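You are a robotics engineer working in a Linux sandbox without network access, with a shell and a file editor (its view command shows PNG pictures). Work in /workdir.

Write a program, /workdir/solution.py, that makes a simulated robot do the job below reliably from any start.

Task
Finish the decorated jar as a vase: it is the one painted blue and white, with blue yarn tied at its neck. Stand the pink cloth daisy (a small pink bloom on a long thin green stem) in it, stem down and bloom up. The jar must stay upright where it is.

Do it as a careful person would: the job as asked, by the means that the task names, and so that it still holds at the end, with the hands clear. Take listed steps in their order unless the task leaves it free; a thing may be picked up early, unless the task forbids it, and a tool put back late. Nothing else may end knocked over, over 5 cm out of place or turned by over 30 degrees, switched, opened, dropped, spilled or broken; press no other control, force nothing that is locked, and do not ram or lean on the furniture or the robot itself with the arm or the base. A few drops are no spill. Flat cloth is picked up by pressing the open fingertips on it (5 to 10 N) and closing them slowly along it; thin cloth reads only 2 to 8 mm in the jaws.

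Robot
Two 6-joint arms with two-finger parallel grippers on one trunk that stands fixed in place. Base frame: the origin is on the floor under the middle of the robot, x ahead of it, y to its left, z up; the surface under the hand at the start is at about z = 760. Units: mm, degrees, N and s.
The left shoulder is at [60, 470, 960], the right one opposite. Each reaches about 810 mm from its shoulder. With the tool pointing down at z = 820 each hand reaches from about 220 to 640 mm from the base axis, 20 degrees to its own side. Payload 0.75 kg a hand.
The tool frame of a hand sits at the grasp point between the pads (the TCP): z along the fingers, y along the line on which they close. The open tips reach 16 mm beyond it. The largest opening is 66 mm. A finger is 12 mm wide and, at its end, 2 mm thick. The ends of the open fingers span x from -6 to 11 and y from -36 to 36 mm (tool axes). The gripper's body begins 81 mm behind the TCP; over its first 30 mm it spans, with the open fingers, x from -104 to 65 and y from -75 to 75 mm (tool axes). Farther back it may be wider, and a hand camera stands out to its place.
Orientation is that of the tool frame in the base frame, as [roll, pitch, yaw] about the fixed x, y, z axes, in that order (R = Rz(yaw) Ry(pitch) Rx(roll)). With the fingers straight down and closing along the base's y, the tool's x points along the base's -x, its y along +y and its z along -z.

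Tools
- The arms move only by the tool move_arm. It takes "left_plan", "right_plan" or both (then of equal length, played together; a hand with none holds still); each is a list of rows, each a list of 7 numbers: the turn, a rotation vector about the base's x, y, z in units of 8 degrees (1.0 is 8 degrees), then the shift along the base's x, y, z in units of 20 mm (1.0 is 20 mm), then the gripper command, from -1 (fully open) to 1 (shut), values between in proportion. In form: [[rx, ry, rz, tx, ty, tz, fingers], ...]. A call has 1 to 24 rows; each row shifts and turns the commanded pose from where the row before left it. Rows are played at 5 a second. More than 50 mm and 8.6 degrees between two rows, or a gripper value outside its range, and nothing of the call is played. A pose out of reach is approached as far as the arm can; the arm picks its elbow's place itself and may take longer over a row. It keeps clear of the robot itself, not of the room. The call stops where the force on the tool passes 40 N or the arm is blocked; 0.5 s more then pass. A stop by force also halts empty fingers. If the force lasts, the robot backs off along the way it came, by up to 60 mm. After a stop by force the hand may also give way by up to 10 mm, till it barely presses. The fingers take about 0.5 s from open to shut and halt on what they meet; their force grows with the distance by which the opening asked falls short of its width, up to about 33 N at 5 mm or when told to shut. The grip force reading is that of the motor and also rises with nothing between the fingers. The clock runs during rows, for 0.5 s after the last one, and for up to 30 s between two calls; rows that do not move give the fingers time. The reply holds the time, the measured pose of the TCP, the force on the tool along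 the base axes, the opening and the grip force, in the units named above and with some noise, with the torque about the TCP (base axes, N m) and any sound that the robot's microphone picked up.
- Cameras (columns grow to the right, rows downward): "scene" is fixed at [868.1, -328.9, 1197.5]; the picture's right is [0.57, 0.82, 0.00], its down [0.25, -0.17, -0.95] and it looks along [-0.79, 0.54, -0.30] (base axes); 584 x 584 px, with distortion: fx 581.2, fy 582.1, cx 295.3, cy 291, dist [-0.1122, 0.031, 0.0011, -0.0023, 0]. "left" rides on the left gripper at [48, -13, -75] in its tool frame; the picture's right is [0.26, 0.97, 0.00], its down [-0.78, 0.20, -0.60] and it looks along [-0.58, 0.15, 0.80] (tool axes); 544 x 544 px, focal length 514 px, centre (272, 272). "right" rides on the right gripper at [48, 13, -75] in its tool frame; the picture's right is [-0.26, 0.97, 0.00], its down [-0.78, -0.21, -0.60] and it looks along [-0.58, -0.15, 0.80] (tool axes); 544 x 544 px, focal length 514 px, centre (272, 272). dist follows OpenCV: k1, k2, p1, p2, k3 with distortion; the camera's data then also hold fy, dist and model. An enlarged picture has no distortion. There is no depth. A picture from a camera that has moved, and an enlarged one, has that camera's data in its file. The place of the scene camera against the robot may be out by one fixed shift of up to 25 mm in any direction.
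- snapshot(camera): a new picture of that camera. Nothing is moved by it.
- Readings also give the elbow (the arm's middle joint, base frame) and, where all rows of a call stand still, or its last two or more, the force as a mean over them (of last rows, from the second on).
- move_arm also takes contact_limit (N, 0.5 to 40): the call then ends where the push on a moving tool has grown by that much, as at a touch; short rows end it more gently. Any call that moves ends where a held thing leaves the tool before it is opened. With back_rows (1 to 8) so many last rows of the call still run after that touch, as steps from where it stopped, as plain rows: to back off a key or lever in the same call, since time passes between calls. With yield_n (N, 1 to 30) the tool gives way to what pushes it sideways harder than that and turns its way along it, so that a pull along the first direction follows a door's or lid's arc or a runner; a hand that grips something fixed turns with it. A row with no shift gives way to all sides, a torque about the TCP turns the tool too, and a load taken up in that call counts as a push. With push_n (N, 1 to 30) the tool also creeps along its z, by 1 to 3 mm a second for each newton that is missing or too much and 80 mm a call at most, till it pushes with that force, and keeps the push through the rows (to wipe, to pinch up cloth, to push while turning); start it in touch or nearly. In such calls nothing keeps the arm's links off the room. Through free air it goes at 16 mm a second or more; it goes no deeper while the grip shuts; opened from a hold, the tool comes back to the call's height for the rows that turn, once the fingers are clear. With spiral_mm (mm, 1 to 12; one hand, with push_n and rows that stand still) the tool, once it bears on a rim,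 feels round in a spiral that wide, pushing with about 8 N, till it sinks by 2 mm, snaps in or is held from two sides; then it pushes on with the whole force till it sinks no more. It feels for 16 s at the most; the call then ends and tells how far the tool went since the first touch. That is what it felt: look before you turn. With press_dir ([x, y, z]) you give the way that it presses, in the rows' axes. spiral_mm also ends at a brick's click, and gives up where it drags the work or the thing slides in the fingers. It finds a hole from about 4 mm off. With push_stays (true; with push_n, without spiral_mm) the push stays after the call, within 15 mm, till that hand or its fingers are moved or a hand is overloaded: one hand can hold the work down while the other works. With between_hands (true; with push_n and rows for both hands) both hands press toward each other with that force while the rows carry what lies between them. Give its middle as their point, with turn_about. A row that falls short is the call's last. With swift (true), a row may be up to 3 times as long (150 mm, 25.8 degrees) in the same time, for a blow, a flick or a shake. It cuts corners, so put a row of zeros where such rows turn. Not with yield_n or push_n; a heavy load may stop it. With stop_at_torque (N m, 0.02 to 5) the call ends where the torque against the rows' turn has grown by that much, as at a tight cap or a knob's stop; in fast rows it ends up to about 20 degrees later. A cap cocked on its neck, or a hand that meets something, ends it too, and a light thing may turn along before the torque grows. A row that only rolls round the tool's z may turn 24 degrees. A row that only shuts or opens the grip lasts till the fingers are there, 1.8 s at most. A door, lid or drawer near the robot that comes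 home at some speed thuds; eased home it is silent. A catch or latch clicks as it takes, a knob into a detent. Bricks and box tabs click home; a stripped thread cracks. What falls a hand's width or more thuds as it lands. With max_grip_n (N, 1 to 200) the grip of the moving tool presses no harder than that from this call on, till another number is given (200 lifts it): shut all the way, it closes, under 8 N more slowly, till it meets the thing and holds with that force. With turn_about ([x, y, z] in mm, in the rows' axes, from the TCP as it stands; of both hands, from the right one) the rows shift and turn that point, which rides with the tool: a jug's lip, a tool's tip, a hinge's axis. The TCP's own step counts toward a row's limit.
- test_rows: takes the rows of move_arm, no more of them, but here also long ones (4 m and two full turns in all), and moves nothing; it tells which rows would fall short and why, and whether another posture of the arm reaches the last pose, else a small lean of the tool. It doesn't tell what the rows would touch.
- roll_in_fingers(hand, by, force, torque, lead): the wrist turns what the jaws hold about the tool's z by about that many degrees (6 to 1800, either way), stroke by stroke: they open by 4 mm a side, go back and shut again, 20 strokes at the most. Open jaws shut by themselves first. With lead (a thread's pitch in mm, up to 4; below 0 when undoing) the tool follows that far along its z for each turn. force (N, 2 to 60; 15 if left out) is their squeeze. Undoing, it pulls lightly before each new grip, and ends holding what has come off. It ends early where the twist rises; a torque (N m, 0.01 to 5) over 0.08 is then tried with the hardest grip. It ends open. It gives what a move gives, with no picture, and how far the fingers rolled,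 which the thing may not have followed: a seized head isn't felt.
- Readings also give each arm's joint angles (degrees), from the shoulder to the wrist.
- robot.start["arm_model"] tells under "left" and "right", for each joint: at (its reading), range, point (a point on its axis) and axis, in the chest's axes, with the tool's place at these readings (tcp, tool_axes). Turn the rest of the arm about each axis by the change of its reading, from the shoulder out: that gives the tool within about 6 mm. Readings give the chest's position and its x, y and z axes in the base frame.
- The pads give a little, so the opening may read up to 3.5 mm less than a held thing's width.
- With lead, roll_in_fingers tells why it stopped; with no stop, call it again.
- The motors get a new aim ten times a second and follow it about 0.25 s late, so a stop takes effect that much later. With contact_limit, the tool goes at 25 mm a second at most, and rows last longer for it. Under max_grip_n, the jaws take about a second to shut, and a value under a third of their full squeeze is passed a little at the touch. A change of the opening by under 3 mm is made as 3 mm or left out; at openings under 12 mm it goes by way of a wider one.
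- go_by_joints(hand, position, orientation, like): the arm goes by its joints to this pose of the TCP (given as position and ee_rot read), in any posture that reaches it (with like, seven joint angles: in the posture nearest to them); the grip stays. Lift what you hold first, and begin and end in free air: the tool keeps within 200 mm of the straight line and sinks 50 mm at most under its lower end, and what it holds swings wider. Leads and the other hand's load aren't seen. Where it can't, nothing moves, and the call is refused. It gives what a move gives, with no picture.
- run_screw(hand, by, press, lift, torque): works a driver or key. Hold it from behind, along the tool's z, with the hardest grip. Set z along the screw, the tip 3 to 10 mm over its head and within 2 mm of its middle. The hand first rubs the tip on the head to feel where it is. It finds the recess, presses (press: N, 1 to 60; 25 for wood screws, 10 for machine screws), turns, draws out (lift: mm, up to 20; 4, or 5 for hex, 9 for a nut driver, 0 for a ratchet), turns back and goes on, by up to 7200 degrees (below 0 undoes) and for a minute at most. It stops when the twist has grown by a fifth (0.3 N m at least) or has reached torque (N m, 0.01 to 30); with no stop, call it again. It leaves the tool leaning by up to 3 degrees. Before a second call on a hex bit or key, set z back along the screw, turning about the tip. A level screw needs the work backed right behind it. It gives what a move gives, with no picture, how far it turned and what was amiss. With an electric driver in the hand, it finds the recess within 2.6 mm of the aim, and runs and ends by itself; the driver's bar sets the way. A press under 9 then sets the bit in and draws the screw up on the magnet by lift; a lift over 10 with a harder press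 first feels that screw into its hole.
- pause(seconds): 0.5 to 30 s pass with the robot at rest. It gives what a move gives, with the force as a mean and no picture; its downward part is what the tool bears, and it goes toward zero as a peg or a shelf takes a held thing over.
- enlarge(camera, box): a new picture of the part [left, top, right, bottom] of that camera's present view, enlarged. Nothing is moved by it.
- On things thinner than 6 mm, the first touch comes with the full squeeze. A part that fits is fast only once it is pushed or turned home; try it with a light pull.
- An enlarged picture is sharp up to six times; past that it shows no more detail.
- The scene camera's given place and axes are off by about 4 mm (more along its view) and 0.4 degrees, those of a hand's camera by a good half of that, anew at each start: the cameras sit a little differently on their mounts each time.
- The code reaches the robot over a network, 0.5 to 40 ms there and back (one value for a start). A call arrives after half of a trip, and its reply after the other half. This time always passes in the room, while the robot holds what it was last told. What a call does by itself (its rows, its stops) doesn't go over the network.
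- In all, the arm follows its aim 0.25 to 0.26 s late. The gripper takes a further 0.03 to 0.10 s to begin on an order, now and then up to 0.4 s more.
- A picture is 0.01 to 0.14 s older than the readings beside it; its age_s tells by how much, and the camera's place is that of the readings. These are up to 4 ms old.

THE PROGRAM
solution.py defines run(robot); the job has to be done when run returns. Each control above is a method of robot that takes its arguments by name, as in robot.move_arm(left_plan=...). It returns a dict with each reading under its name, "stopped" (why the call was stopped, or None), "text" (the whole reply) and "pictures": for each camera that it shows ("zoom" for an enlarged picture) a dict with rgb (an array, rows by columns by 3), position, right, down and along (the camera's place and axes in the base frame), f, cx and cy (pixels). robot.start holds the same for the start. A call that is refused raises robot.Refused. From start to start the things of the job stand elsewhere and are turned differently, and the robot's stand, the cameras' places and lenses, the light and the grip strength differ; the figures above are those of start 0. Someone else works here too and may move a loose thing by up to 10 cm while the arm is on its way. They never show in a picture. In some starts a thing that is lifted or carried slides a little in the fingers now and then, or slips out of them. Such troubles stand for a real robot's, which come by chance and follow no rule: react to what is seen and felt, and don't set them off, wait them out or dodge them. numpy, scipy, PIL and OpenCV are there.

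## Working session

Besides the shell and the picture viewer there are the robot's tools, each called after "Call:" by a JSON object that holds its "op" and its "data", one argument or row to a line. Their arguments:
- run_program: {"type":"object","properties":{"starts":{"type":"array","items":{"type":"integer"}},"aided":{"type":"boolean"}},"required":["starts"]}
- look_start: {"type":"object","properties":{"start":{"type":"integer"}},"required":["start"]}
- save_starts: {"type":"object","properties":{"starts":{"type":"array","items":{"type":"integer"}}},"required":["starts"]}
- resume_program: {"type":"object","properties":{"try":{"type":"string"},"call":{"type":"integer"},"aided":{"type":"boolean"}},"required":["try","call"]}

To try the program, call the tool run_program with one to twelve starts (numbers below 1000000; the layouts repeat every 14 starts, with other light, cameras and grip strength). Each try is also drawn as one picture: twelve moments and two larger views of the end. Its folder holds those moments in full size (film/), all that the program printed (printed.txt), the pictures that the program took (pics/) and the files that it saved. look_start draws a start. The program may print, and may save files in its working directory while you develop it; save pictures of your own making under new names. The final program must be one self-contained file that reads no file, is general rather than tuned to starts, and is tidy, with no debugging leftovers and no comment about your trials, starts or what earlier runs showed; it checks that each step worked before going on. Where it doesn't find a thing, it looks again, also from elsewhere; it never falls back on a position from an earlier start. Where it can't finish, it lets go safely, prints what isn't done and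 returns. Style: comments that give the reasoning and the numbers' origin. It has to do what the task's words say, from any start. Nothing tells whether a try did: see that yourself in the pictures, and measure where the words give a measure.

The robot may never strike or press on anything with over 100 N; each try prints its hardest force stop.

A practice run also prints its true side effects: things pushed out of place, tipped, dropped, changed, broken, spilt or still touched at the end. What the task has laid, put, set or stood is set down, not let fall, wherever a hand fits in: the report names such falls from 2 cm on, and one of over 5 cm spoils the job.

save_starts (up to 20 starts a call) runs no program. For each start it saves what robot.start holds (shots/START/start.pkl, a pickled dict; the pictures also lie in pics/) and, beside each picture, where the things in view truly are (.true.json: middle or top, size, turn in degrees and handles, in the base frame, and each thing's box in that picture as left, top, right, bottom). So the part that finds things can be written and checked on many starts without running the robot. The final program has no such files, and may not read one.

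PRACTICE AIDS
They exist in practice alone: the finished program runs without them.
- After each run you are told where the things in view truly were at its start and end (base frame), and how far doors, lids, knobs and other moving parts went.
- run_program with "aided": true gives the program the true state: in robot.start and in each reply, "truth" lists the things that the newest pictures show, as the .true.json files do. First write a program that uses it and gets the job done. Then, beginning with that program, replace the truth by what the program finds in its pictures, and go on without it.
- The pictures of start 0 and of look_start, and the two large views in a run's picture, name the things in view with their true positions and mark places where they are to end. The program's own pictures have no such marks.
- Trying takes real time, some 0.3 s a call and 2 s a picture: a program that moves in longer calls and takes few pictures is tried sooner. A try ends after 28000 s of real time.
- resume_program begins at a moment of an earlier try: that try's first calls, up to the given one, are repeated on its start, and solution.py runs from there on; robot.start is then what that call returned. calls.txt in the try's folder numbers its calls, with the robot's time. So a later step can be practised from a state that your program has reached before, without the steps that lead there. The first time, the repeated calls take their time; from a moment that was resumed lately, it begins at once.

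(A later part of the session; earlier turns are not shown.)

```bash
cd /workdir && wc -l dev/main.py dev/tail.py && sed -n 1,420p dev/main.py
```

```text
 1046 dev/main.py
   27 dev/tail.py
 1073 total
"""Stands the pink cloth daisy in the blue and white jar."""
import itertools

import cv2
import numpy as np
from scipy.optimize import least_squares
from scipy.spatial.transform import Rotation

UP = np.array([0.0, 0.0, 1.0])
TABLE_Z = 760.0
JAR_HEIGHT, JAR_RADIUS, JAR_FLOOR, MOUTH_RADIUS = 135.0, 41.0, 6.0, 28.0
DAISY_LENGTH, BLOOM_RADIUS, STEM_RADIUS = 215.0, 21.0, 2.3
LYING_SLOPE = (BLOOM_RADIUS - STEM_RADIUS) / DAISY_LENGTH
GRIP_FROM_TOP = 38.0
PINCH = np.array([2.5, 0.0, 7.0])
OPEN, AJAR, SHUT = -1.0, -0.3, 1.0
SQUEEZE = 15
HOVER = 55.0
LEAN = 8.0
RETREAT = 110.0
PLANK = np.array([[-290.0, -630.0, 770.0], [165.0, 630.0, 840.0]])
POLE = np.array([-250.0, 0.0])
HAND_BALLS = np.array([
    [0, 0, -200, 42], [0, 0, -150, 42], [0, 0, -100, 30], [0, 52, -98, 28], [0, -52, -98, 28],
    [-78, 0, -104, 33], [-42, 0, -118, 26], [48, 0, -85, 20],
    [0, 42, -58, 26], [0, -42, -58, 26], [0, 34, -24, 16], [0, -34, -24, 16]], float)


class Trouble(Exception):
    """A step did not work; the job backs out and looks again."""


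# ---------------------------------------------------------------- geometry

def unit(v):
    return v / np.linalg.norm(v, axis=-1, keepdims=True)


def flat(v):
    """The horizontal direction of v."""
    return unit(v * np.array([1.0, 1.0, 0.0]))


def turn(axis, degrees):
    """Rotation matrix (or a stack of them) about a unit axis."""
    return Rotation.from_rotvec(np.multiply.outer(np.radians(degrees), axis)).as_matrix()


def level(degrees):
    """Horizontal unit vector(s) with this heading."""
    a = np.radians(degrees)
    return np.stack([np.cos(a), np.sin(a), np.zeros_like(a)], -1)


def angle_about(axis, a, b):
    """Signed angle in degrees that turns a towards b about the axis."""
    return np.degrees(np.arctan2(axis @ np.cross(a, b), a @ b - (a @ axis) * (b @ axis)))


def angle_between(a, b):
    return np.degrees(np.arctan2(np.linalg.norm(np.cross(a, b)), a @ b))


def align(a, b):
    """Smallest rotation that takes the unit vector a to b."""
    return Rotation.align_vectors([b], [a])[0].as_matrix()


def distance(a, b):
    return np.linalg.norm(a - b, axis=-1)


def ramp(value, low, high):
    return np.clip((value - low) / (high - low), 0, 1)


class Rod:
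    """The daisy's axis: the stem's tip and the unit vector from there to the bloom."""

    def __init__(self, tip, axis):
        self.tip, self.axis = np.asarray(tip, float), unit(np.asarray(axis, float))

    @classmethod
    def lying(cls, top, heading):
        axis = unit(heading + LYING_SLOPE * UP)
        return cls(np.r_[top[:2], TABLE_Z + BLOOM_RADIUS] - DAISY_LENGTH * axis, axis)

    def at(self, from_top):
        return self.tip + np.multiply.outer(DAISY_LENGTH - np.asarray(from_top), self.axis)

    def at_height(self, z):
        return self.tip + self.axis * (z - self.tip[2]) / self.axis[2]

    def ends(self):
        return self.at([0, DAISY_LENGTH])

    def placed(self, position, rotation):
        """From the axes of a tool at this pose to the base frame."""
        return Rod(position + rotation @ self.tip, rotation @ self.axis)

    def held_by(self, position, rotation):
        """From the base frame to the axes of a tool at this pose."""
        return Rod((self.tip - position) @ rotation, self.axis @ rotation)


# ---------------------------------------------------------------- the arms

class Arm:
    def __init__(self, robot, name):
        self.robot, self.name, self.grip = robot, name, OPEN
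        self.station = None
        start = robot.start
        model = start["arm_model"][name]
        self.used = [i for i, (low, high) in enumerate(model["range"]) if high > low]
        self.range = np.array(model["range"])[self.used]
        chest = np.array(start["chest axes"])
        axes = unit(np.array(model["axis"])[self.used]) @ chest
        points = np.vstack([np.array(model["point"])[self.used], model["tcp"]]) @ chest + start["chest position"]
        tool = Rotation.from_matrix((np.array(model["tool_axes"]) @ chest).T).as_matrix()
        for k, i in enumerate(self.used):
            back = turn(axes[k], -model["at"][i])
            points[k + 1:] = (points[k + 1:] - points[k]) @ back.T + points[k]
            axes[k + 1:] = axes[k + 1:] @ back.T
            tool = back @ tool
        self.axes, self.points, self.tool = axes, points, tool
        self.shoulder = points[1]
        self.read(start)
        eye, camera = camera_pose(start["pictures"][name])
        self.mount = (eye - self.position) @ self.rotation, self.rotation.T @ camera

    def read(self, reply):
        self.position = np.array(reply[self.name + "_position"])
        self.rotation = Rotation.from_euler("xyz", reply[self.name + "_ee_rot"], degrees=True).as_matrix()
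        self.joints = np.array(reply[self.name + "_joint angles"])[self.used]
        self.gap = reply[self.name + "_finger_gap"]

    def forward(self, joints):
        """Joint points (n, 7, 3; the last is the TCP) and tool axes (n, 3, 3)."""
        joints = np.atleast_2d(joints)
        rotation, chain = np.eye(3), [np.tile(self.points[0], (len(joints), 1))]
        for k in range(6):
            rotation = rotation @ turn(self.axes[k], joints[:, k])
            chain.append(chain[-1] + rotation @ (self.points[k + 1] - self.points[k]))
        return np.stack(chain, 1), rotation @ self.tool

    def solve(self, position, rotation):
        ax, (_, shoulder, elbow, _, wrist, _, tcp) = self.axes, self.points
        aim = position + rotation @ self.tool.T @ (wrist - tcp) - shoulder
        upper, fore = elbow - shoulder, wrist - elbow
        a, b, reach = np.linalg.norm([upper, fore, aim], axis=1)
        if not 180 < reach < a + b - 10:
            return None
        q = np.zeros(6)
        q[0] = angle_about(ax[0], np.cross(ax[1], UP), aim)
        q[2] = np.degrees(np.arccos((reach ** 2 - a * a - b * b) / (2 * a * b))) - angle_about(ax[2], upper, fore)
        q[1] = angle_about(ax[1], upper + turn(ax[2], q[2]) @ fore, turn(ax[0], -q[0]) @ aim)
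        rest = (turn(ax[0], q[0]) @ turn(ax[1], q[1]) @ turn(ax[2], q[2])).T @ rotation @ self.tool.T
        frame = np.array([ax[3], ax[4], np.cross(ax[3], ax[4])])
        q[3:] = Rotation.from_matrix(frame @ rest @ frame.T).as_euler("XYX", degrees=True)
        q[5] *= np.sign(ax[5] @ ax[3])
        return q if self.margin(q) > 0 else None

    def solve_all(self, poses):
        """Joint angles for poses that follow each other, or None if one is out of reach or a joint would wrap round."""
        joints = []
        for pose in poses:
            q = self.solve(*pose)
            if q is None or (joints and np.abs(q - joints[-1]).max() > 70):
                return None
            joints.append(q)
        return np.array(joints)

    def margin(self, q):
        return min((q - self.range[:, 0]).min() - 6, (self.range[:, 1] - q).min() - 6, q[..., 4].min() - 15)

    def balls(self, joints=None, hold=None):
        """Centres (n, m, 3) and radii (m) of balls that cover the arm, and the daisy if it is held."""
        chain, rotation = self.forward(self.joints if joints is None else joints)
        steps = np.linspace(0, 1, 6)[:, None]
        links = [chain[:, None, i] * (1 - steps) + chain[:, None, j] * steps for i, j in ((1, 2), (2, 4))]
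        riders = HAND_BALLS
        if hold is not None:
            riders = np.r_[riders, np.c_[hold.at(np.linspace(0, DAISY_LENGTH, 8)), [BLOOM_RADIUS] + 7 * [5]]]
        hand = chain[:, None, 6] + riders[:, :3] @ rotation.transpose(0, 2, 1)
        return np.concatenate(links + [hand], 1), np.r_[np.full(12, 38.0), riders[:, 3]]

    def play(self, positions, rotations, **options):
        turns = Rotation.from_matrix(rotations[1:] @ rotations[:-1].transpose(0, 2, 1)).as_rotvec(degrees=True)
        rows = np.c_[turns / 8, np.diff(positions, axis=0) / 20, np.full(len(turns), self.grip)]
        self.station = None
        for part in np.array_split(rows, -(-len(rows) // 24)):
            reply = self.robot.move_arm(**{self.name + "_plan": part.tolist()}, **options)
            self.read(reply)
            if reply["stopped"]:
                raise Trouble(f"the {self.name} arm was stopped: {reply['stopped']}")

    def follow(self, path):
        chain, rotations = self.forward(path)
        self.play(chain[:, 6], rotations)

    def straight(self, position, rotation, step=20.0, **options):
        swing = Rotation.from_matrix(rotation @ self.rotation.T).as_rotvec()
        count = int(max(distance(position, self.position), 250 * np.linalg.norm(swing)) / step) + 1
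        share = np.r_[np.linspace(0, 1, count + 1), 1][:, None]
        self.play(self.position + share * (position - self.position),
                  Rotation.from_rotvec(share * swing).as_matrix() @ self.rotation, **options)

    def settle(self, position, rotation, step=20.0, within=2.0):
        for _ in range(4):
            self.straight(position, rotation, step)
            if distance(position, self.position) < within:
                return
        if distance(position, self.position) > 10:
            raise Trouble(f"the {self.name} arm does not get to its place")

    def fingers(self, grip, **options):
        self.grip = grip
        self.play(np.zeros((7, 3)), np.tile(np.eye(3), (7, 1, 1)), **options)


# ---------------------------------------------------------------- planning

def room(centres, radii, jar, other=None):
    """Least gap (mm) between these balls and the table, the robot's stand, the jar and the other arm."""
    gaps = [centres[..., 2] - TABLE_Z, distance(centres, np.clip(centres, *PLANK)), distance(centres[..., :2], POLE) - 60]
    if jar is not None:
        gaps.append(np.hypot(np.maximum(distance(centres[..., :2], jar[:2]) - JAR_RADIUS, 0),
                             np.maximum(centres[..., 2] - TABLE_Z - JAR_HEIGHT, 0)))
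    if other is not None:
        gaps.append((distance(centres[..., None, :], other[0].reshape(-1, 3)) - np.tile(other[1], len(other[0]))).min(-1) - 20)
    return (np.min(gaps, 0) - radii).min(-1)


def sight(eye, targets, balls):
    """Least gap between the lines from the eye to the targets and an arm's balls."""
    centres, radii = balls[0].reshape(-1, 3) - eye, np.tile(balls[1], len(balls[0]))
    lines = np.atleast_2d(targets) - eye
    share = np.clip(centres @ lines.T / (lines ** 2).sum(1), 0, 1)
    return (distance(centres[:, None], share[..., None] * lines) - radii[:, None]).min()


DETOURS = sorted(itertools.product((0, -12, 12, -25, 25), (0, -8, -18, -32), (0, -14, 14), (0, -0.25, 0.25)),
                 key=lambda d: np.linalg.norm(np.multiply(d, (1, 0.8, 0.8, 40))))


def route(arm, start, goal, jar, other=None, hold=None):
    for *bulge, lead in DETOURS:
        def path_of(count):
            share = (1 - np.cos(np.linspace(0, np.pi, count + 1)))[:, None] / 2
            return start + share * (goal - start) + np.sin(np.pi * share) * np.r_[bulge, lead * (goal - start)[3:]]
        path = path_of(30)
        if path[:, 2].min() < min(30, start[2], goal[2]) - 0.1 or arm.margin(path) < min(0, arm.margin(start)) - 0.1:
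            continue
        centres, radii = arm.balls(path, hold)
        gaps = room(centres, radii, jar, other)
        travel = np.r_[0, np.cumsum(distance(centres[1:], centres[:-1]).max(1))]
        wanted = np.minimum(45, np.minimum(gaps[0] + travel / 8, gaps[-1] + (travel[-1] - travel) / 8) - 6)
        if (gaps >= wanted).all():
            chain, rotations = arm.forward(path)
            swings = Rotation.from_matrix(rotations[1:] @ rotations[:-1].transpose(0, 2, 1)).magnitude()
            return path_of(int(30 * max(distance(chain[1:, 6], chain[:-1, 6]).max() / 40, swings.max() / 0.12)) + 2)
    return None


def grasp_pose(daisy, side, tilt, roll):
    across = np.cross(UP, flat(daisy.axis))
    y, z = -side * across, turn(across, tilt) @ -UP
    rotation = turn(daisy.axis, roll) @ np.column_stack([np.cross(y, z), y, z])
    return daisy.at(GRIP_FROM_TOP) - rotation @ PINCH, rotation


def grasps(arm, daisy, jar):
    """Yields (cost, style, joints high over the stem, hold) for each way in which the arm can take the daisy."""
    for style in itertools.product((-1, 1), (0, 10, 20, -10, -20), (0, 10, -10)):
        position, rotation = grasp_pose(daisy, *style)
        joints = arm.solve_all([(position, rotation), (position + (HOVER + 15) * UP, rotation)])
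        gap = -1 if joints is None else room(*arm.balls(joints), jar).min()
        if gap > 4:
            cost = 40 * (style[0] > 0) + abs(style[1]) + 2 * abs(style[2])
            cost += 4 * max(22 - gap, 0) + 2 * max(15 - arm.margin(joints), 0) + max(45 - joints[:, 2].min(), 0)
            yield cost, style, joints[1], daisy.held_by(position, rotation)


def upright_pose(hold, heading, jar, tip_height, lean=0.0):
    """Tool pose with the stem through the middle of the mouth and its tip this high over the table."""
    rotation = align(hold.axis, UP)
    rotation = turn(UP, angle_about(UP, rotation[:, 2], level(heading))) @ rotation
    rotation = turn(level(heading + 90), lean) @ rotation
    tip = Rod(jar + JAR_HEIGHT * UP, rotation @ hold.axis).at_height(TABLE_Z + tip_height)
    return tip - rotation @ hold.tip, rotation


def watched(jar):
    """Points of the held daisy that the cameras should see."""
    return jar + np.outer(JAR_HEIGHT + np.array([10, 70, 130]), UP)


def insertions(arm, hold, jar, eye):
    """Yields (cost, heading, joints from over the mouth to the end of the retreat)."""
    for heading in range(0, 360, 10):
        position, rotation = upright_pose(hold, heading, jar, JAR_FLOOR, LEAN)
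        joints = arm.solve_all([upright_pose(hold, heading, jar, JAR_HEIGHT + 60), upright_pose(hold, heading, jar, 60),
                                (position, rotation), (position - RETREAT * level(heading), rotation)])
        if joints is not None and room(*arm.balls(joints), jar).min() > 6:
            hidden = max(15 - sight(eye, watched(jar), arm.balls(joints[0])), 0)
            yield 3 * max(22 - arm.margin(joints), 0) + hidden + max(45 - joints[:, 2].min(), 0), heading, joints


def plan_carry(arm, start, hold, jar, eye):
    """The best insertion that can be reached from these joint angles: (cost, heading, joints, path), or None."""
    options = [(cost + 0.1 * np.abs(joints[0] - start).max(), heading, joints)
               for cost, heading, joints in insertions(arm, hold, jar, eye)]
    for cost, heading, joints in sorted(options, key=lambda o: o[0])[:5]:
        path = route(arm, start, joints[0], jar, hold=hold)
        if path is not None:
            return cost, heading, joints, path
    return None


def plan_pick(arms, daisy, jar, eye):
    """The best grasp, (cost, arm, style, joints high over it, carry); carry is None if that arm cannot reach the jar."""
    best = None
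    options = [(cost, arm, style, high, hold) for arm in arms for cost, style, high, hold in grasps(arm, daisy, jar)]
    for cost, arm, style, high, hold in sorted(options, key=lambda o: o[0]):
        if best is not None and cost >= best[0]:
            break
        carry = plan_carry(arm, high, hold, jar, eye)
        cost += carry[0] if carry else 500
        if best is None or cost < best[0]:
            best = cost, arm, style, high, carry
    return best


def viewpoints(arm, target, slopes):
    """Yields (cost, eye, joints) with the hand's camera aimed at the target and its picture level."""
    for heading, far, slope in itertools.product(range(0, 360, 15), (420, 520, 680, 850, 1050), slopes):
        along = -np.cos(np.radians(slope)) * level(heading) - np.sin(np.radians(slope)) * UP
        right = level(heading - 90)
        rotation = np.column_stack([right, np.cross(along, right), along]) @ arm.mount[1].T
        eye = target - far * along
        joints = arm.solve(eye - rotation @ arm.mount[0], rotation)
        if joints is not None:
            yield far / 10 + abs(slope - slopes[0]) + 0.05 * np.abs(joints - arm.joints).max(), eye, joints


# ---------------------------------------------------------------- cameras

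def camera_pose(picture):
    axes = np.column_stack([picture["right"], picture["down"], picture["along"]])
    return np.array(picture["position"], float), Rotation.from_matrix(axes).as_matrix()


class Station:
    """One placing of a camera, with the error of its given pose: a turn (degrees) about a pivot, and a shift (mm)."""

    def __init__(self, name, pivot):
        self.name, self.pivot = name, np.array(pivot, float)
        self.error = np.zeros(6)
        self.matches = 0

    def correct(self, position, rotation, error=None):
        """The true pose of something that is read at this one."""
        error = self.error if error is None else error
        fix = cv2.Rodrigues(np.radians(error[:3]))[0]
        return self.pivot + fix @ (position - self.pivot) + error[3:], fix @ rotation

    def reading_for(self, position, rotation):
        """What the tool has to read to be truly at this pose; its error travels with it."""
        return position - self.error[3:], cv2.Rodrigues(np.radians(self.error[:3]))[0].T @ rotation


class View:
    def __init__(self, picture, station):
        self.station, self.given = station, camera_pose(picture)
        self.focal = np.array([picture["f"], picture.get("fy", picture["f"])])
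        self.centre = np.array([picture["cx"], picture["cy"]]) - 0.5
        self.dist = np.array(picture.get("dist", np.zeros(5)), float)
        self.size = np.array(picture["rgb"].shape[1::-1])
        self.log = np.log(picture["rgb"].astype(np.float32) + 8)
        red, green, blue = cv2.GaussianBlur(self.log, (0, 0), 0.8).transpose(2, 0, 1)
        self.pink = ramp(red - green, 0.15, 0.35) * ramp(blue - green + 0.15 * (red - green), -0.05, 0.08)
        self.teal = ramp(green - red, 0.3, 0.5) * ramp(blue - green, -0.12, 0.02)
        self.white = ramp(blue - green, -0.12, -0.02) * (1 - self.teal) * ramp(green - np.median(green), -0.9, -0.5)
        self.cloth = ramp(2 * green - red - blue, 0.05, 0.25) * ramp(green - blue, 0.0, 0.1)
        self.tint = np.dstack([green - red, 0.4 * (green - blue), 0.35 * green])

    @property
    def pose(self):
        return self.station.correct(*self.given)

    @property
    def eye(self):
        return self.pose[0]

    def project(self, points):
        eye, axes = self.pose
        local = (points - eye) @ axes
        spots = np.clip(local[..., :2] / np.maximum(local[..., 2:], 1e-3), -3, 3)
        if self.dist.any():
            k1, k2, p1, p2, k3 = self.dist
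            x, y = spots[..., 0], spots[..., 1]
            r2 = x * x + y * y
            gain = 1 + r2 * (k1 + r2 * (k2 + r2 * k3))
            spots = np.stack([x * gain + 2 * p1 * x * y + p2 * (r2 + 2 * x * x),
                              y * gain + p1 * (r2 + 2 * y * y) + 2 * p2 * x * y], -1)
        return spots * self.focal + self.centre

    def rays(self, pixels):
        spots = ((pixels - self.centre) / self.focal).reshape(-1, 1, 2)
        spots = cv2.undistortPoints(spots, np.eye(3), self.dist).reshape(-1, 2)
        return unit(np.c_[spots, np.ones(len(spots))] @ self.pose[1].T)

    def at_height(self, pixels, z):
        rays = self.rays(pixels)
        return self.eye + rays * (z - self.eye[2]) / np.minimum(rays[:, 2:], -0.02)

    def scale(self, points):
        """Pixels per millimetre at these points."""
        eye, axes = self.pose
        return self.focal[0] / np.maximum((points - eye) @ axes[:, 2], 1.0)
```

```bash
cd /workdir && sed -n 420,900p dev/main.py
```

```text
        return self.focal[0] / np.maximum((points - eye) @ axes[:, 2], 1.0)

    def inside(self, pixels):
        return ((pixels >= 0) & (pixels <= self.size - 1)).all(-1)

    def shows(self, points):
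        return self.inside(self.project(points))

    def read(self, image, points):
        """A colour map's values at points of the room; 0 outside the picture."""
        pixels = self.project(points)
        return sample(image, pixels) * self.inside(pixels)


def sample(image, pixels):
    grid = pixels.reshape(-1, pixels.shape[-2], 2).astype(np.float32)
    values = cv2.remap(image, grid, None, cv2.INTER_LINEAR, borderMode=cv2.BORDER_REPLICATE)
    return values.reshape(pixels.shape[:-1] + image.shape[2:])


def table_to_camera(position, rotation):
    """Homography from table points (x, y, 1) to directions in the camera."""
    return rotation.T @ np.column_stack([[1, 0, 0], [0, 1, 0], TABLE_Z * UP - position])


class Patch:
    """The cloth's print in one picture, as features of its plan view at 1 mm a pixel."""

    def __init__(self, view):
        self.station, self.given = view.station, view.given
        self.drawn_by = table_to_camera(*view.pose)
        self.points, self.looks = np.zeros((0, 2)), None
        grid = np.stack(np.meshgrid(*[np.linspace(0, n - 1, 16) for n in view.size]), -1).reshape(-1, 2)
        ground = view.at_height(grid, TABLE_Z)
        ground = ground[distance(ground, view.eye) < 3.8 * (view.eye[2] - TABLE_Z), :2]
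        if len(ground) < 8:
            return
        middle = np.median(ground, 0)
        low, high = np.maximum(ground.min(0), middle - 450), np.minimum(ground.max(0), middle + 450)
        x, y = np.meshgrid(np.arange(low[0], high[0] + 20), np.arange(low[1], high[1] + 20))
        pixels = view.project(np.stack([x, y, np.full_like(x, TABLE_Z)], -1))
        blur = np.clip(0.3 * view.scale(np.r_[middle, TABLE_Z]), 0.3, 3)
        grey = sample(cv2.GaussianBlur(view.log[..., :2].mean(-1), (0, 0), blur), pixels)
        grey = np.clip(128 + 130 * (grey - cv2.GaussianBlur(grey, (0, 0), 12)), 0, 255).astype(np.uint8)
        cloth = view.inside(pixels) & (cv2.GaussianBlur(sample(view.cloth, pixels), (0, 0), 5) > 0.3)
        sift = cv2.SIFT_create(contrastThreshold=0.02)
        found = sift.detect(grey, cv2.erode(cloth.astype(np.uint8), np.ones((9, 9))))
        found = sorted({k.pt: k for k in found if k.size < 16}.values(), key=lambda k: -k.response)[:1200]
        if len(found) >= 12:
            found, self.looks = sift.compute(grey, [cv2.KeyPoint(*k.pt, k.size, 0, k.response, k.octave) for k in found])
            self.points = np.array([k.pt for k in found]) + low

    def to_table(self, error=None):
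        """Homography from the plan view as it was drawn to the table."""
        return np.linalg.solve(table_to_camera(*self.station.correct(*self.given, error)), self.drawn_by)

    def placed(self):
        return cv2.perspectiveTransform(self.points[None], self.to_table())[0]

    def match(self, other):
        """Pairs of plan points that show the same spot of the cloth in both patches, or None."""
        near = (distance(self.placed()[:, None], other.placed()) < 130).astype(np.uint8)
        pairs = [m for m in cv2.BFMatcher().knnMatch(self.looks, other.looks, 2, mask=near) if len(m) == 2]
        pairs = np.array([(first.queryIdx, first.trainIdx) for first, second in pairs if first.distance < 0.8 * second.distance])
        if len(pairs) < 14:
            return None
        mine, theirs = self.points[pairs[:, 0]], other.points[pairs[:, 1]]
        good = np.flatnonzero(cv2.findHomography(mine, theirs, cv2.RANSAC, 1.5)[1])
        if len(set(pairs[good, 1])) < 14:
            return None
        good = good[::len(good) // 60 + 1]
        return mine[good], theirs[good]


class Survey:
    def __init__(self):
        self.stations, self.patches, self.links = [], [], []

    def add(self, view):
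        new = Patch(view)
        if not len(new.points):
            return
        if view.station not in self.stations:
            self.stations.append(view.station)
        shared = [(view.shows(np.c_[p.placed(), np.full(len(p.points), TABLE_Z)]).sum(), p)
                  for p in self.patches if p.station is not view.station]
        links = []
        for _, old in sorted(shared, key=lambda s: -s[0])[:8]:
            pairs = new.match(old) if len(links) < 5 else None
            if pairs is not None:
                links.append((new, old, *pairs))
        if links and not self.adjust(self.links + links):
            return
        for _, old, points, _ in links:
            new.station.matches += len(points)
            old.station.matches += len(points)
        self.patches.append(new)
        self.links += links

    def adjust(self, links):
        hands = [s for s in self.stations if s.name != "scene"]
        free = [s for s in self.stations if s not in hands[:-8]]
        links = [k for k in links if k[0].station in free or k[1].station in free]
        patches = {p for k in links for p in k[:2]}
        spread = np.array([np.repeat([0.3, 12] if s.name == "scene" else [3, 4], 3) for s in free])

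        def misfit(errors):
            error_of = dict(zip(free, errors.reshape(-1, 6)))
            maps = {p: p.to_table(error_of.get(p.station)) for p in patches}
            gaps = [cv2.perspectiveTransform(b[None], np.linalg.solve(maps[p], maps[q]))[0] - a for p, q, a, b in links]
            return np.r_[np.concatenate(gaps).ravel() / 0.8, errors / spread.ravel()]

        fit = least_squares(misfit, np.concatenate([s.error for s in free]), xtol=1e-4, ftol=1e-5, max_nfev=25)
        errors = fit.x.reshape(-1, 6)
        if np.abs(errors / spread).max() > 4.5 or np.percentile(np.abs(fit.fun), 98) > 3:
            say("   survey refuses", np.abs(errors / spread).max(), np.percentile(np.abs(fit.fun), 98))
            return False
        for station, error in zip(free, errors):
            station.error = error
        return True


# ---------------------------------------------------------------- finding things

def blobs(view, image, height, least, most):
    """Places at this height of the patches in a colour map whose area (mm2) lies in the range."""
    _, _, stats, centres = cv2.connectedComponentsWithStats(cv2.dilate((image > 0.5).astype(np.uint8), np.ones((3, 3))))
    if len(centres) < 2:
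        return []
    places, pixels = view.at_height(centres[1:], height), stats[1:, cv2.CC_STAT_AREA]
    areas = pixels / view.scale(places) ** 2
    return list(places[(areas > least) & (areas < most) & (pixels > 12)])


def jar_fit(view, places):
    """How well a jar at each place agrees with the picture (up to 1), and its shares of teal and white."""
    towards = flat(view.eye - places.mean(0))
    front = turn(UP, np.arange(-80, 81, 16)) @ towards
    sides = np.outer([-47, -43, 43, 47], np.cross(UP, towards))

    def mean_at(image, ring, heights):
        return view.read(image, places[:, None] + (ring[:, None] + np.outer(heights, UP)).reshape(-1, 3)).mean(1)

    teal = mean_at(view.teal, 37 * front, np.arange(3, 50, 6.5))
    white = mean_at(view.white, 36 * front, np.arange(64, 106, 8))
    spill = mean_at(view.teal, sides, [12, 24, 36, 48]) + mean_at(view.teal, 46 * front, [0])
    return 0.6 * teal + 0.4 * white - 0.3 * spill, teal, white


def find_jar(views, in_reach):
    """The middle of the jar's foot, or None."""
    best, jar, tried = 0, None, []
    for view in views:
        for place in blobs(view, view.teal, TABLE_Z + 28, 400, 9000):
            place = np.r_[place[:2], TABLE_Z] + 28 * flat(place - view.eye)
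            if not in_reach(place) or any(distance(place, p) < 25 for p in tried):
                continue
            for reach in (40, 10):
                steps = np.linspace(-reach, reach, 17)
                places = place + np.stack(np.meshgrid(steps, steps, 0), -1).reshape(-1, 3)
                fits = np.array([jar_fit(v, places) for v in views])
                total = fits[:, 0].sum(0)
                weights = np.maximum(total - 0.97 * total.max(), 0) + 1e-9
                place = weights @ places / weights.sum()
            tried.append(place)
            score, teal, white = fits[:, :, total.argmax()].T
            score = np.max(score * (teal > 0.55) * (white > 0.3))
            if score > max(best, 0.5):
                best, jar = score, place
    return jar


def stem_evidence(view, points, axes):
    """For lines sampled at points (n, m, 3): how much each sample looks like a piece of stem, up to 1."""
    middle = view.project(points)
    step = view.project(points + STEM_RADIUS * unit(np.cross(axes[:, None], points - view.eye))) - middle
    left, inner_a, inner_b, right = (sample(view.tint, middle + k * step) for k in (-1.7, -0.45, 0.45, 1.7))
    inner = (inner_a + inner_b) / 2
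    contrast = np.sqrt(np.maximum(((inner - left) * (inner - right)).sum(-1), 0))
    greener = np.minimum(inner_a[..., 0], inner_b[..., 0]) - np.maximum(left[..., 0], right[..., 0])
    change = distance(inner[:, 1:], inner[:, :-1])
    change = np.minimum(np.c_[change[:, :1], change], np.c_[change, change[:, -1:]])
    green = ramp(inner[..., 0], 0.05, 0.22) * ramp(inner[..., 1], 0.0, 0.08)
    evidence = (contrast + np.clip(greener, -0.1, 0.1) - 1.5 * change - 0.04) / 0.15
    return np.clip(evidence, -0.3, 1) * green * view.inside(middle)


def trace(view, guess, pivot, spin, swing, slide, span):
    """The best line near the guess, turned about the spin axis and slid sideways.

    Returns the length of stem seen, the Rod, and the samples' places along it with their evidence.
    """
    marks = np.linspace(*span, 36)
    centre, axis = guess.at(pivot), guess.axis
    pitch = np.degrees(STEM_RADIUS / np.abs(marks - pivot).max())
    for turns, slides in ((np.arange(-swing, swing, pitch), np.arange(-slide, slide + 0.1, 1.5)),
                          (np.linspace(-1.5, 1.5, 13) * pitch, np.linspace(-2, 2, 11))):
        axes = np.repeat(turn(spin, turns) @ axis, len(slides), 0)
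        centres = centre + unit(np.cross(spin, axes)) * np.tile(slides, len(turns))[:, None]
        evidence = stem_evidence(view, centres[:, None] + (pivot - marks)[:, None] * axes[:, None], axes)
        best = evidence.sum(1).argmax()
        centre, axis = centres[best], axes[best]
    rod = Rod(centre - (DAISY_LENGTH - pivot) * axis, axis)
    return evidence[best].mean() * (span[1] - span[0]), rod, marks, evidence[best]


def slide_to_bloom(views, rod, reach):
    """Moves the rod along itself till its top is in the bloom. Returns the best view's fit (up to 1) and the Rod."""
    shifts = np.arange(-reach, reach + 0.1, 0.5)
    spokes = turn(rod.axis, np.arange(0, 360, 15)) @ unit(np.cross(rod.axis, views[0].eye - rod.tip))

    def ring(view, radius, depth):
        return view.read(view.pink, rod.at(depth - shifts)[:, None] + radius * spokes).mean(1)

    fits = np.array([ring(v, 10, 6) + ring(v, 15, 3.5) - ring(v, 27, 1) - ring(v, 27, 7) for v in views]) / 2
    total = fits.sum(0)
    weights = np.maximum(total - 0.85 * total.max(), 0) + 1e-9
    return fits[:, total.argmax()].max(), Rod(rod.tip + weights @ shifts / weights.sum() * rod.axis, rod.axis)


def lying_daisy(view, bloom):
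    """Tries every heading from a pink spot. Returns the length of stem seen and the Rod; 0 if it is no daisy."""
    seen, rod, _, _ = trace(view, Rod.lying(bloom, level(0.0)), 0, UP, 180, 10, (20, DAISY_LENGTH - 8))
    fit, rod = slide_to_bloom([view], rod, 20)
    say("   daisy?", view.station.name, bloom, round(seen), round(fit, 2))
    return seen * (fit > 0.2), rod


def trace_in_air(views, guess, pivot, swing, slide, span):
    """The stem's line in each view that shows it near the guess."""
    traces = [(view, *trace(view, guess, pivot, unit(np.cross(guess.axis, np.cross(guess.at(pivot) - view.eye, guess.axis))),
                            swing, slide, span)) for view in views]
    say("   traces", [(t[0].station.name, round(t[1])) for t in traces], "of", span[1] - span[0])
    return [t for t in traces if t[1] > max(0.22 * (span[1] - span[0]), 14)]


def fuse(guess, traces):
    """The rod that lies in the planes of sight of all traces; what they leave open stays as guessed."""
    rows, sums = [np.eye(6) / 25], [guess.ends().ravel() / 25]
    for view, _, rod, marks, evidence in traces:
        normal = unit(np.cross(rod.axis, rod.tip - view.eye))
        share, weight = marks / DAISY_LENGTH, np.maximum(evidence, 0) / 3
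        rows.append(weight[:, None] * np.c_[np.outer(1 - share, normal), np.outer(share, normal)])
        sums.append(weight * (normal @ view.eye))
    top, tip = np.linalg.lstsq(np.vstack(rows), np.concatenate(sums), rcond=None)[0].reshape(2, 3)
    axis = unit(top - tip)
    return Rod((top + tip - DAISY_LENGTH * axis) / 2, axis)


def spread_of(traces):
    """The widest angle between the planes of sight, 0 to 90 degrees."""
    normals = [np.cross(rod.axis, rod.tip - view.eye) for view, _, rod, _, _ in traces]
    return max([90 - abs(90 - angle_between(a, b)) for a, b in itertools.combinations(normals, 2)], default=0)


# ---------------------------------------------------------------- the job

class Job:
    def __init__(self, robot):
        self.robot = robot
        self.arms = [Arm(robot, name) for name in ("left", "right")]
        self.survey = Survey()
        picture = robot.start["pictures"]["scene"]
        self.scene = View(picture, Station("scene", picture["position"]))
        self.survey.add(self.scene)
        self.overviews = [self.scene]
        self.jar = self.daisy = None
        self.hand, self.hold, self.pinched = self.arms[0], None, None
        self.way_out = []

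    @property
    def free(self):
        return self.arms[self.hand is self.arms[0]]

    def in_reach(self, place):
        return min(distance(place[:2], arm.shoulder[:2]) for arm in self.arms) < 830

    # ------------------------------------------------------------ looking

    def take(self, name, box=None):
        arm = next((a for a in self.arms if a.name == name), None)
        if arm and not arm.station:
            arm.station = Station(name, arm.position)
        station = arm.station if arm else self.scene.station
        if box is None:
            view = View(self.robot.snapshot(camera=name)["pictures"][name], station)
        else:
            view = View(self.robot.enlarge(camera=name, box=box)["pictures"]["zoom"], station)
        if station.matches < (60 if arm else 250) and not (arm and arm.grip == SHUT):
            self.survey.add(view)
        return view

    def enlarge(self, view, points, margin=45):
        pixels = view.project(points)
        if not view.inside(np.r_[pixels, [pixels.mean(0)]]).any():
            return view
        pad = margin * view.scale(points.mean(0))
        low, high = np.maximum(pixels.min(0) - pad, 0), np.minimum(pixels.max(0) + pad, view.size)
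        half = max((high - low).max(), view.size[0] / 6) / 2
        if half > view.size[0] / 2.5:
            return view
        middle = np.clip((low + high) / 2, half, view.size - half)
        return self.take(view.station.name, [int(v) for v in np.r_[middle - half, middle + half]])

    def look(self, arms, points=None):
        """New pictures of the scene camera and these hands, enlarged round the points. Keeps track of the jar."""
        reply = self.robot.pause(seconds=0.5)
        for arm in self.arms:
            arm.read(reply)
        wide = [self.take(name) for name in ["scene"] + [arm.name for arm in arms]]
        close = wide if points is None else [self.enlarge(view, points) for view in wide]
        views = list(dict.fromkeys(wide + close))
        jar = find_jar([v for v in views if v.station.matches] or views, self.in_reach)
        self.jar_seen = jar is not None
        if self.jar_seen:
            self.jar = jar
        say("look", [(v.station.name, v.station.matches, v.station.error) for v in wide], "jar", jar)
        return close

    def spot_daisy(self, views):
        best, daisy = 40, None
        for view in views:
            for bloom in blobs(view, view.pink, TABLE_Z + BLOOM_RADIUS, 90, 2600):
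                if self.in_reach(bloom):
                    close = self.enlarge(view, bloom + DAISY_LENGTH * level(np.arange(0, 360, 30.0)), 10)
                    spots = blobs(close, close.pink, TABLE_Z + BLOOM_RADIUS, 60, 2600)
                    seen, rod = lying_daisy(close, min(spots, key=lambda s: distance(s, bloom), default=bloom))
                    if seen > best:
                        best, daisy = seen, rod
        return daisy

    def on_cloth(self, points):
        return np.max([view.read(cv2.blur(view.cloth, (9, 9)), points) for view in self.overviews], 0) > 0.6

    def search_places(self):
        """Where to look next: the last known places, then the rest of the cloth within reach, nearest first."""
        grid = np.stack(np.meshgrid(np.arange(-800, 801, 50.0), np.arange(-1300, 1301, 50.0), TABLE_Z), -1).reshape(-1, 3)
        grid = grid[self.on_cloth(grid) & [self.in_reach(p) for p in grid]]
        known = [p for p in (self.daisy and self.daisy.at(60), self.jar) if p is not None]
        first = known[0] if known else self.hand.position
        places = []
        for place in known + sorted(grid, key=lambda p: distance(p, first)):
            if all(distance(place, p) > 170 for p in places):
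                places.append(place)
        return places[:10]

    def aim(self, arm, target, slopes, points=None, eyes=(), busy=None):
        """Moves a hand to where its camera sees the points, from another side than the eyes do and clear of the busy poses."""
        other = self.arms[arm is self.arms[0]]
        points = target if points is None else points
        blocker = other.balls(None if busy is None else busy[0])
        keep_out = other.balls(None if busy is None else np.vstack([other.joints, busy]))
        options = []
        for cost, eye, joints in viewpoints(arm, target, slopes):
            balls = arm.balls(joints)
            if room(*balls, self.jar, keep_out).min() > 40 and balls[0][0, 12:, 2].min() > TABLE_Z + 230:
                cost += 3 * max(15 - sight(eye, points, blocker), 0) + 2 * max(15 - sight(self.scene.eye, points, balls), 0)
                cost += sum(60 * (flat(e - target) @ flat(eye - target)) ** 4 for e in eyes)
                options.append((cost, joints))
        for cost, joints in sorted(options, key=lambda o: o[0])[:8]:
            path = route(arm, arm.joints, joints, self.tall_jar(), other.balls(hold=self.hold))
            if path is not None:
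                say("aim", arm.name, round(cost), joints)
                arm.follow(path)
                return True
        return False

    def tall_jar(self):
        return self.jar

    def locate(self):
        """Finds the jar and the daisy. True if the daisy stands in the jar."""
        places, eyes = None, []
        while True:
            views = self.look(self.arms)
            self.overviews += [v for v in views if v.station.matches]
            daisy = self.spot_daisy(views)
            if daisy is not None:
                self.daisy = daisy
                if self.jar is not None:
                    return False
            elif self.jar is not None and self.stands():
                return True
            if places is None:
                places = self.search_places()
            while places:
                place = places.pop(0)
                arms = sorted(self.arms, key=lambda a: distance(a.shoulder, place) + 400 * (a.grip == SHUT))
                if any(self.aim(arm, place, (60, 45, 30)) for arm in arms):
                    break
            else:
                raise Trouble("the jar was not found" if self.jar is None else "the daisy was not found")

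    def stands(self):
        """Whether the daisy stands in the jar: two views must put its stem through the mouth and its tip on the floor."""
        guess = Rod(self.jar + JAR_FLOOR * UP, UP)
        rim = DAISY_LENGTH - (JAR_HEIGHT - JAR_FLOOR)
        points = self.jar + np.outer([JAR_HEIGHT - 30, DAISY_LENGTH], UP)
        traces, eyes = [], []
        for _ in range(3):
            views = [v for v in self.look([self.free], np.r_[points + 50 * level(45.0), points - 50 * level(45.0)]) if v.station.matches]
            views = [v for v in views if all(distance(v.eye, e) > 20 for e in eyes)]
            eyes += [v.eye for v in views]
            traces += trace_in_air(views, guess, rim, 38, MOUTH_RADIUS + 6, (20, rim))
            if not traces:
                return False
            if spread_of(traces) > 15:
                fit, rod = slide_to_bloom([t[0] for t in traces], fuse(guess, traces), 35)
                off = distance(rod.at_height(TABLE_Z + JAR_HEIGHT)[:2], self.jar[:2])
                say("stands?", round(fit, 2), "off", round(off), "tip", rod.tip - self.jar, "lean", angle_between(rod.axis, UP))
                return fit > 0.15 and off < MOUTH_RADIUS + 6 and rod.tip[2] < TABLE_Z + 35
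            if not self.aim(self.free, points.mean(0), (30, 20), points, [t[0].eye for t in traces]):
                break
        return False

    # ------------------------------------------------------------ picking up

    def go(self, arm, joints):
        other = self.arms[arm is self.arms[0]]
        for _ in range(2):
            path = route(arm, arm.joints, joints, self.jar, other.balls(), self.hold)
            if path is not None and room(*arm.balls(joints), None, other.balls()).min() > 10:
                return arm.follow(path)
            self.park(other)
        raise Trouble("there is no clear way for the arm")

    def park(self, arm):
        """Takes a hand out of the way: fingers down, high up, ahead of its own shoulder."""
        joints = arm.solve(arm.shoulder + [300, 0, 140], turn(level(90.0), 180))
        path = route(arm, arm.joints, joints, self.jar, self.arms[arm is self.arms[0]].balls())
        if path is not None:
            arm.follow(path)

    def watch_jar(self, joints, eyes):
        return self.aim(self.free, self.jar + 210 * UP, (28, 18), watched(self.jar), eyes, joints)

    def follow_daisy(self, arms):
        """Looks again from close by. True if the daisy still lies where it was, and then knows its place better."""
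        views = self.look(arms, self.daisy.ends())
        views = [v for v in views if v.station.matches] or views
        traces = [(trace(v, self.daisy, GRIP_FROM_TOP, UP, 8, 15, (20, DAISY_LENGTH - 8)), v) for v in views]
        say("   lying", [(v.station.name, round(t[0])) for t, v in traces])
        (seen, rod, _, _), _ = max(traces, key=lambda t: t[0][0])
        fit, slid = slide_to_bloom(views, rod, 20)
        say("   bloom", round(fit, 2), "moved", slid.at(GRIP_FROM_TOP) - self.daisy.at(GRIP_FROM_TOP))
        if seen < 20 or fit < 0.2:
            return False
        self.daisy = Rod.lying(slid.at(0), flat(slid.axis))
        return True

    def pick_up(self):
        plan = plan_pick(self.arms, self.daisy, self.jar, self.scene.eye)
        if plan is None:
            raise Trouble("no hand can take the daisy where it lies")
        cost, self.hand, style, high, carry = plan
        hand = self.hand
        say("plan", round(cost), hand.name, style, high, carry and carry[1:3])
        for arm in self.arms:
            if arm.grip == SHUT:
                arm.fingers(OPEN)
        if carry is None or not self.watch_jar(np.vstack([carry[2], carry[3][::3]]), [self.scene.eye]):
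            self.park(self.free)
        self.watching = self.jar
        hand.grip = AJAR
        self.go(hand, high)
        for height, arms in ((HOVER, self.arms), (14, [hand]), (0, [hand])):
            if not self.follow_daisy(arms):
                raise Trouble("the daisy is no longer where it was seen")
            position, rotation = grasp_pose(self.daisy, *style)
            low = hand.solve(position, rotation)
            if low is not None and room(*hand.balls(low), self.jar).min() < 0:
                raise Trouble("the jar is in the hand's way")
            position, rotation = hand.station.reading_for(position, rotation)
            self.way_out = [(position + (HOVER + 15) * UP, rotation)]
            hand.settle(position + height * UP, rotation, 10, 1.5)
        say("down", hand.position - position)
        self.pinched = self.daisy.held_by(*grasp_pose(self.daisy, *style))
        hand.fingers(SHUT, max_grip_n=SQUEEZE)
        self.hold = self.pinched
        say("gap", hand.gap)
        self.back_out()
```

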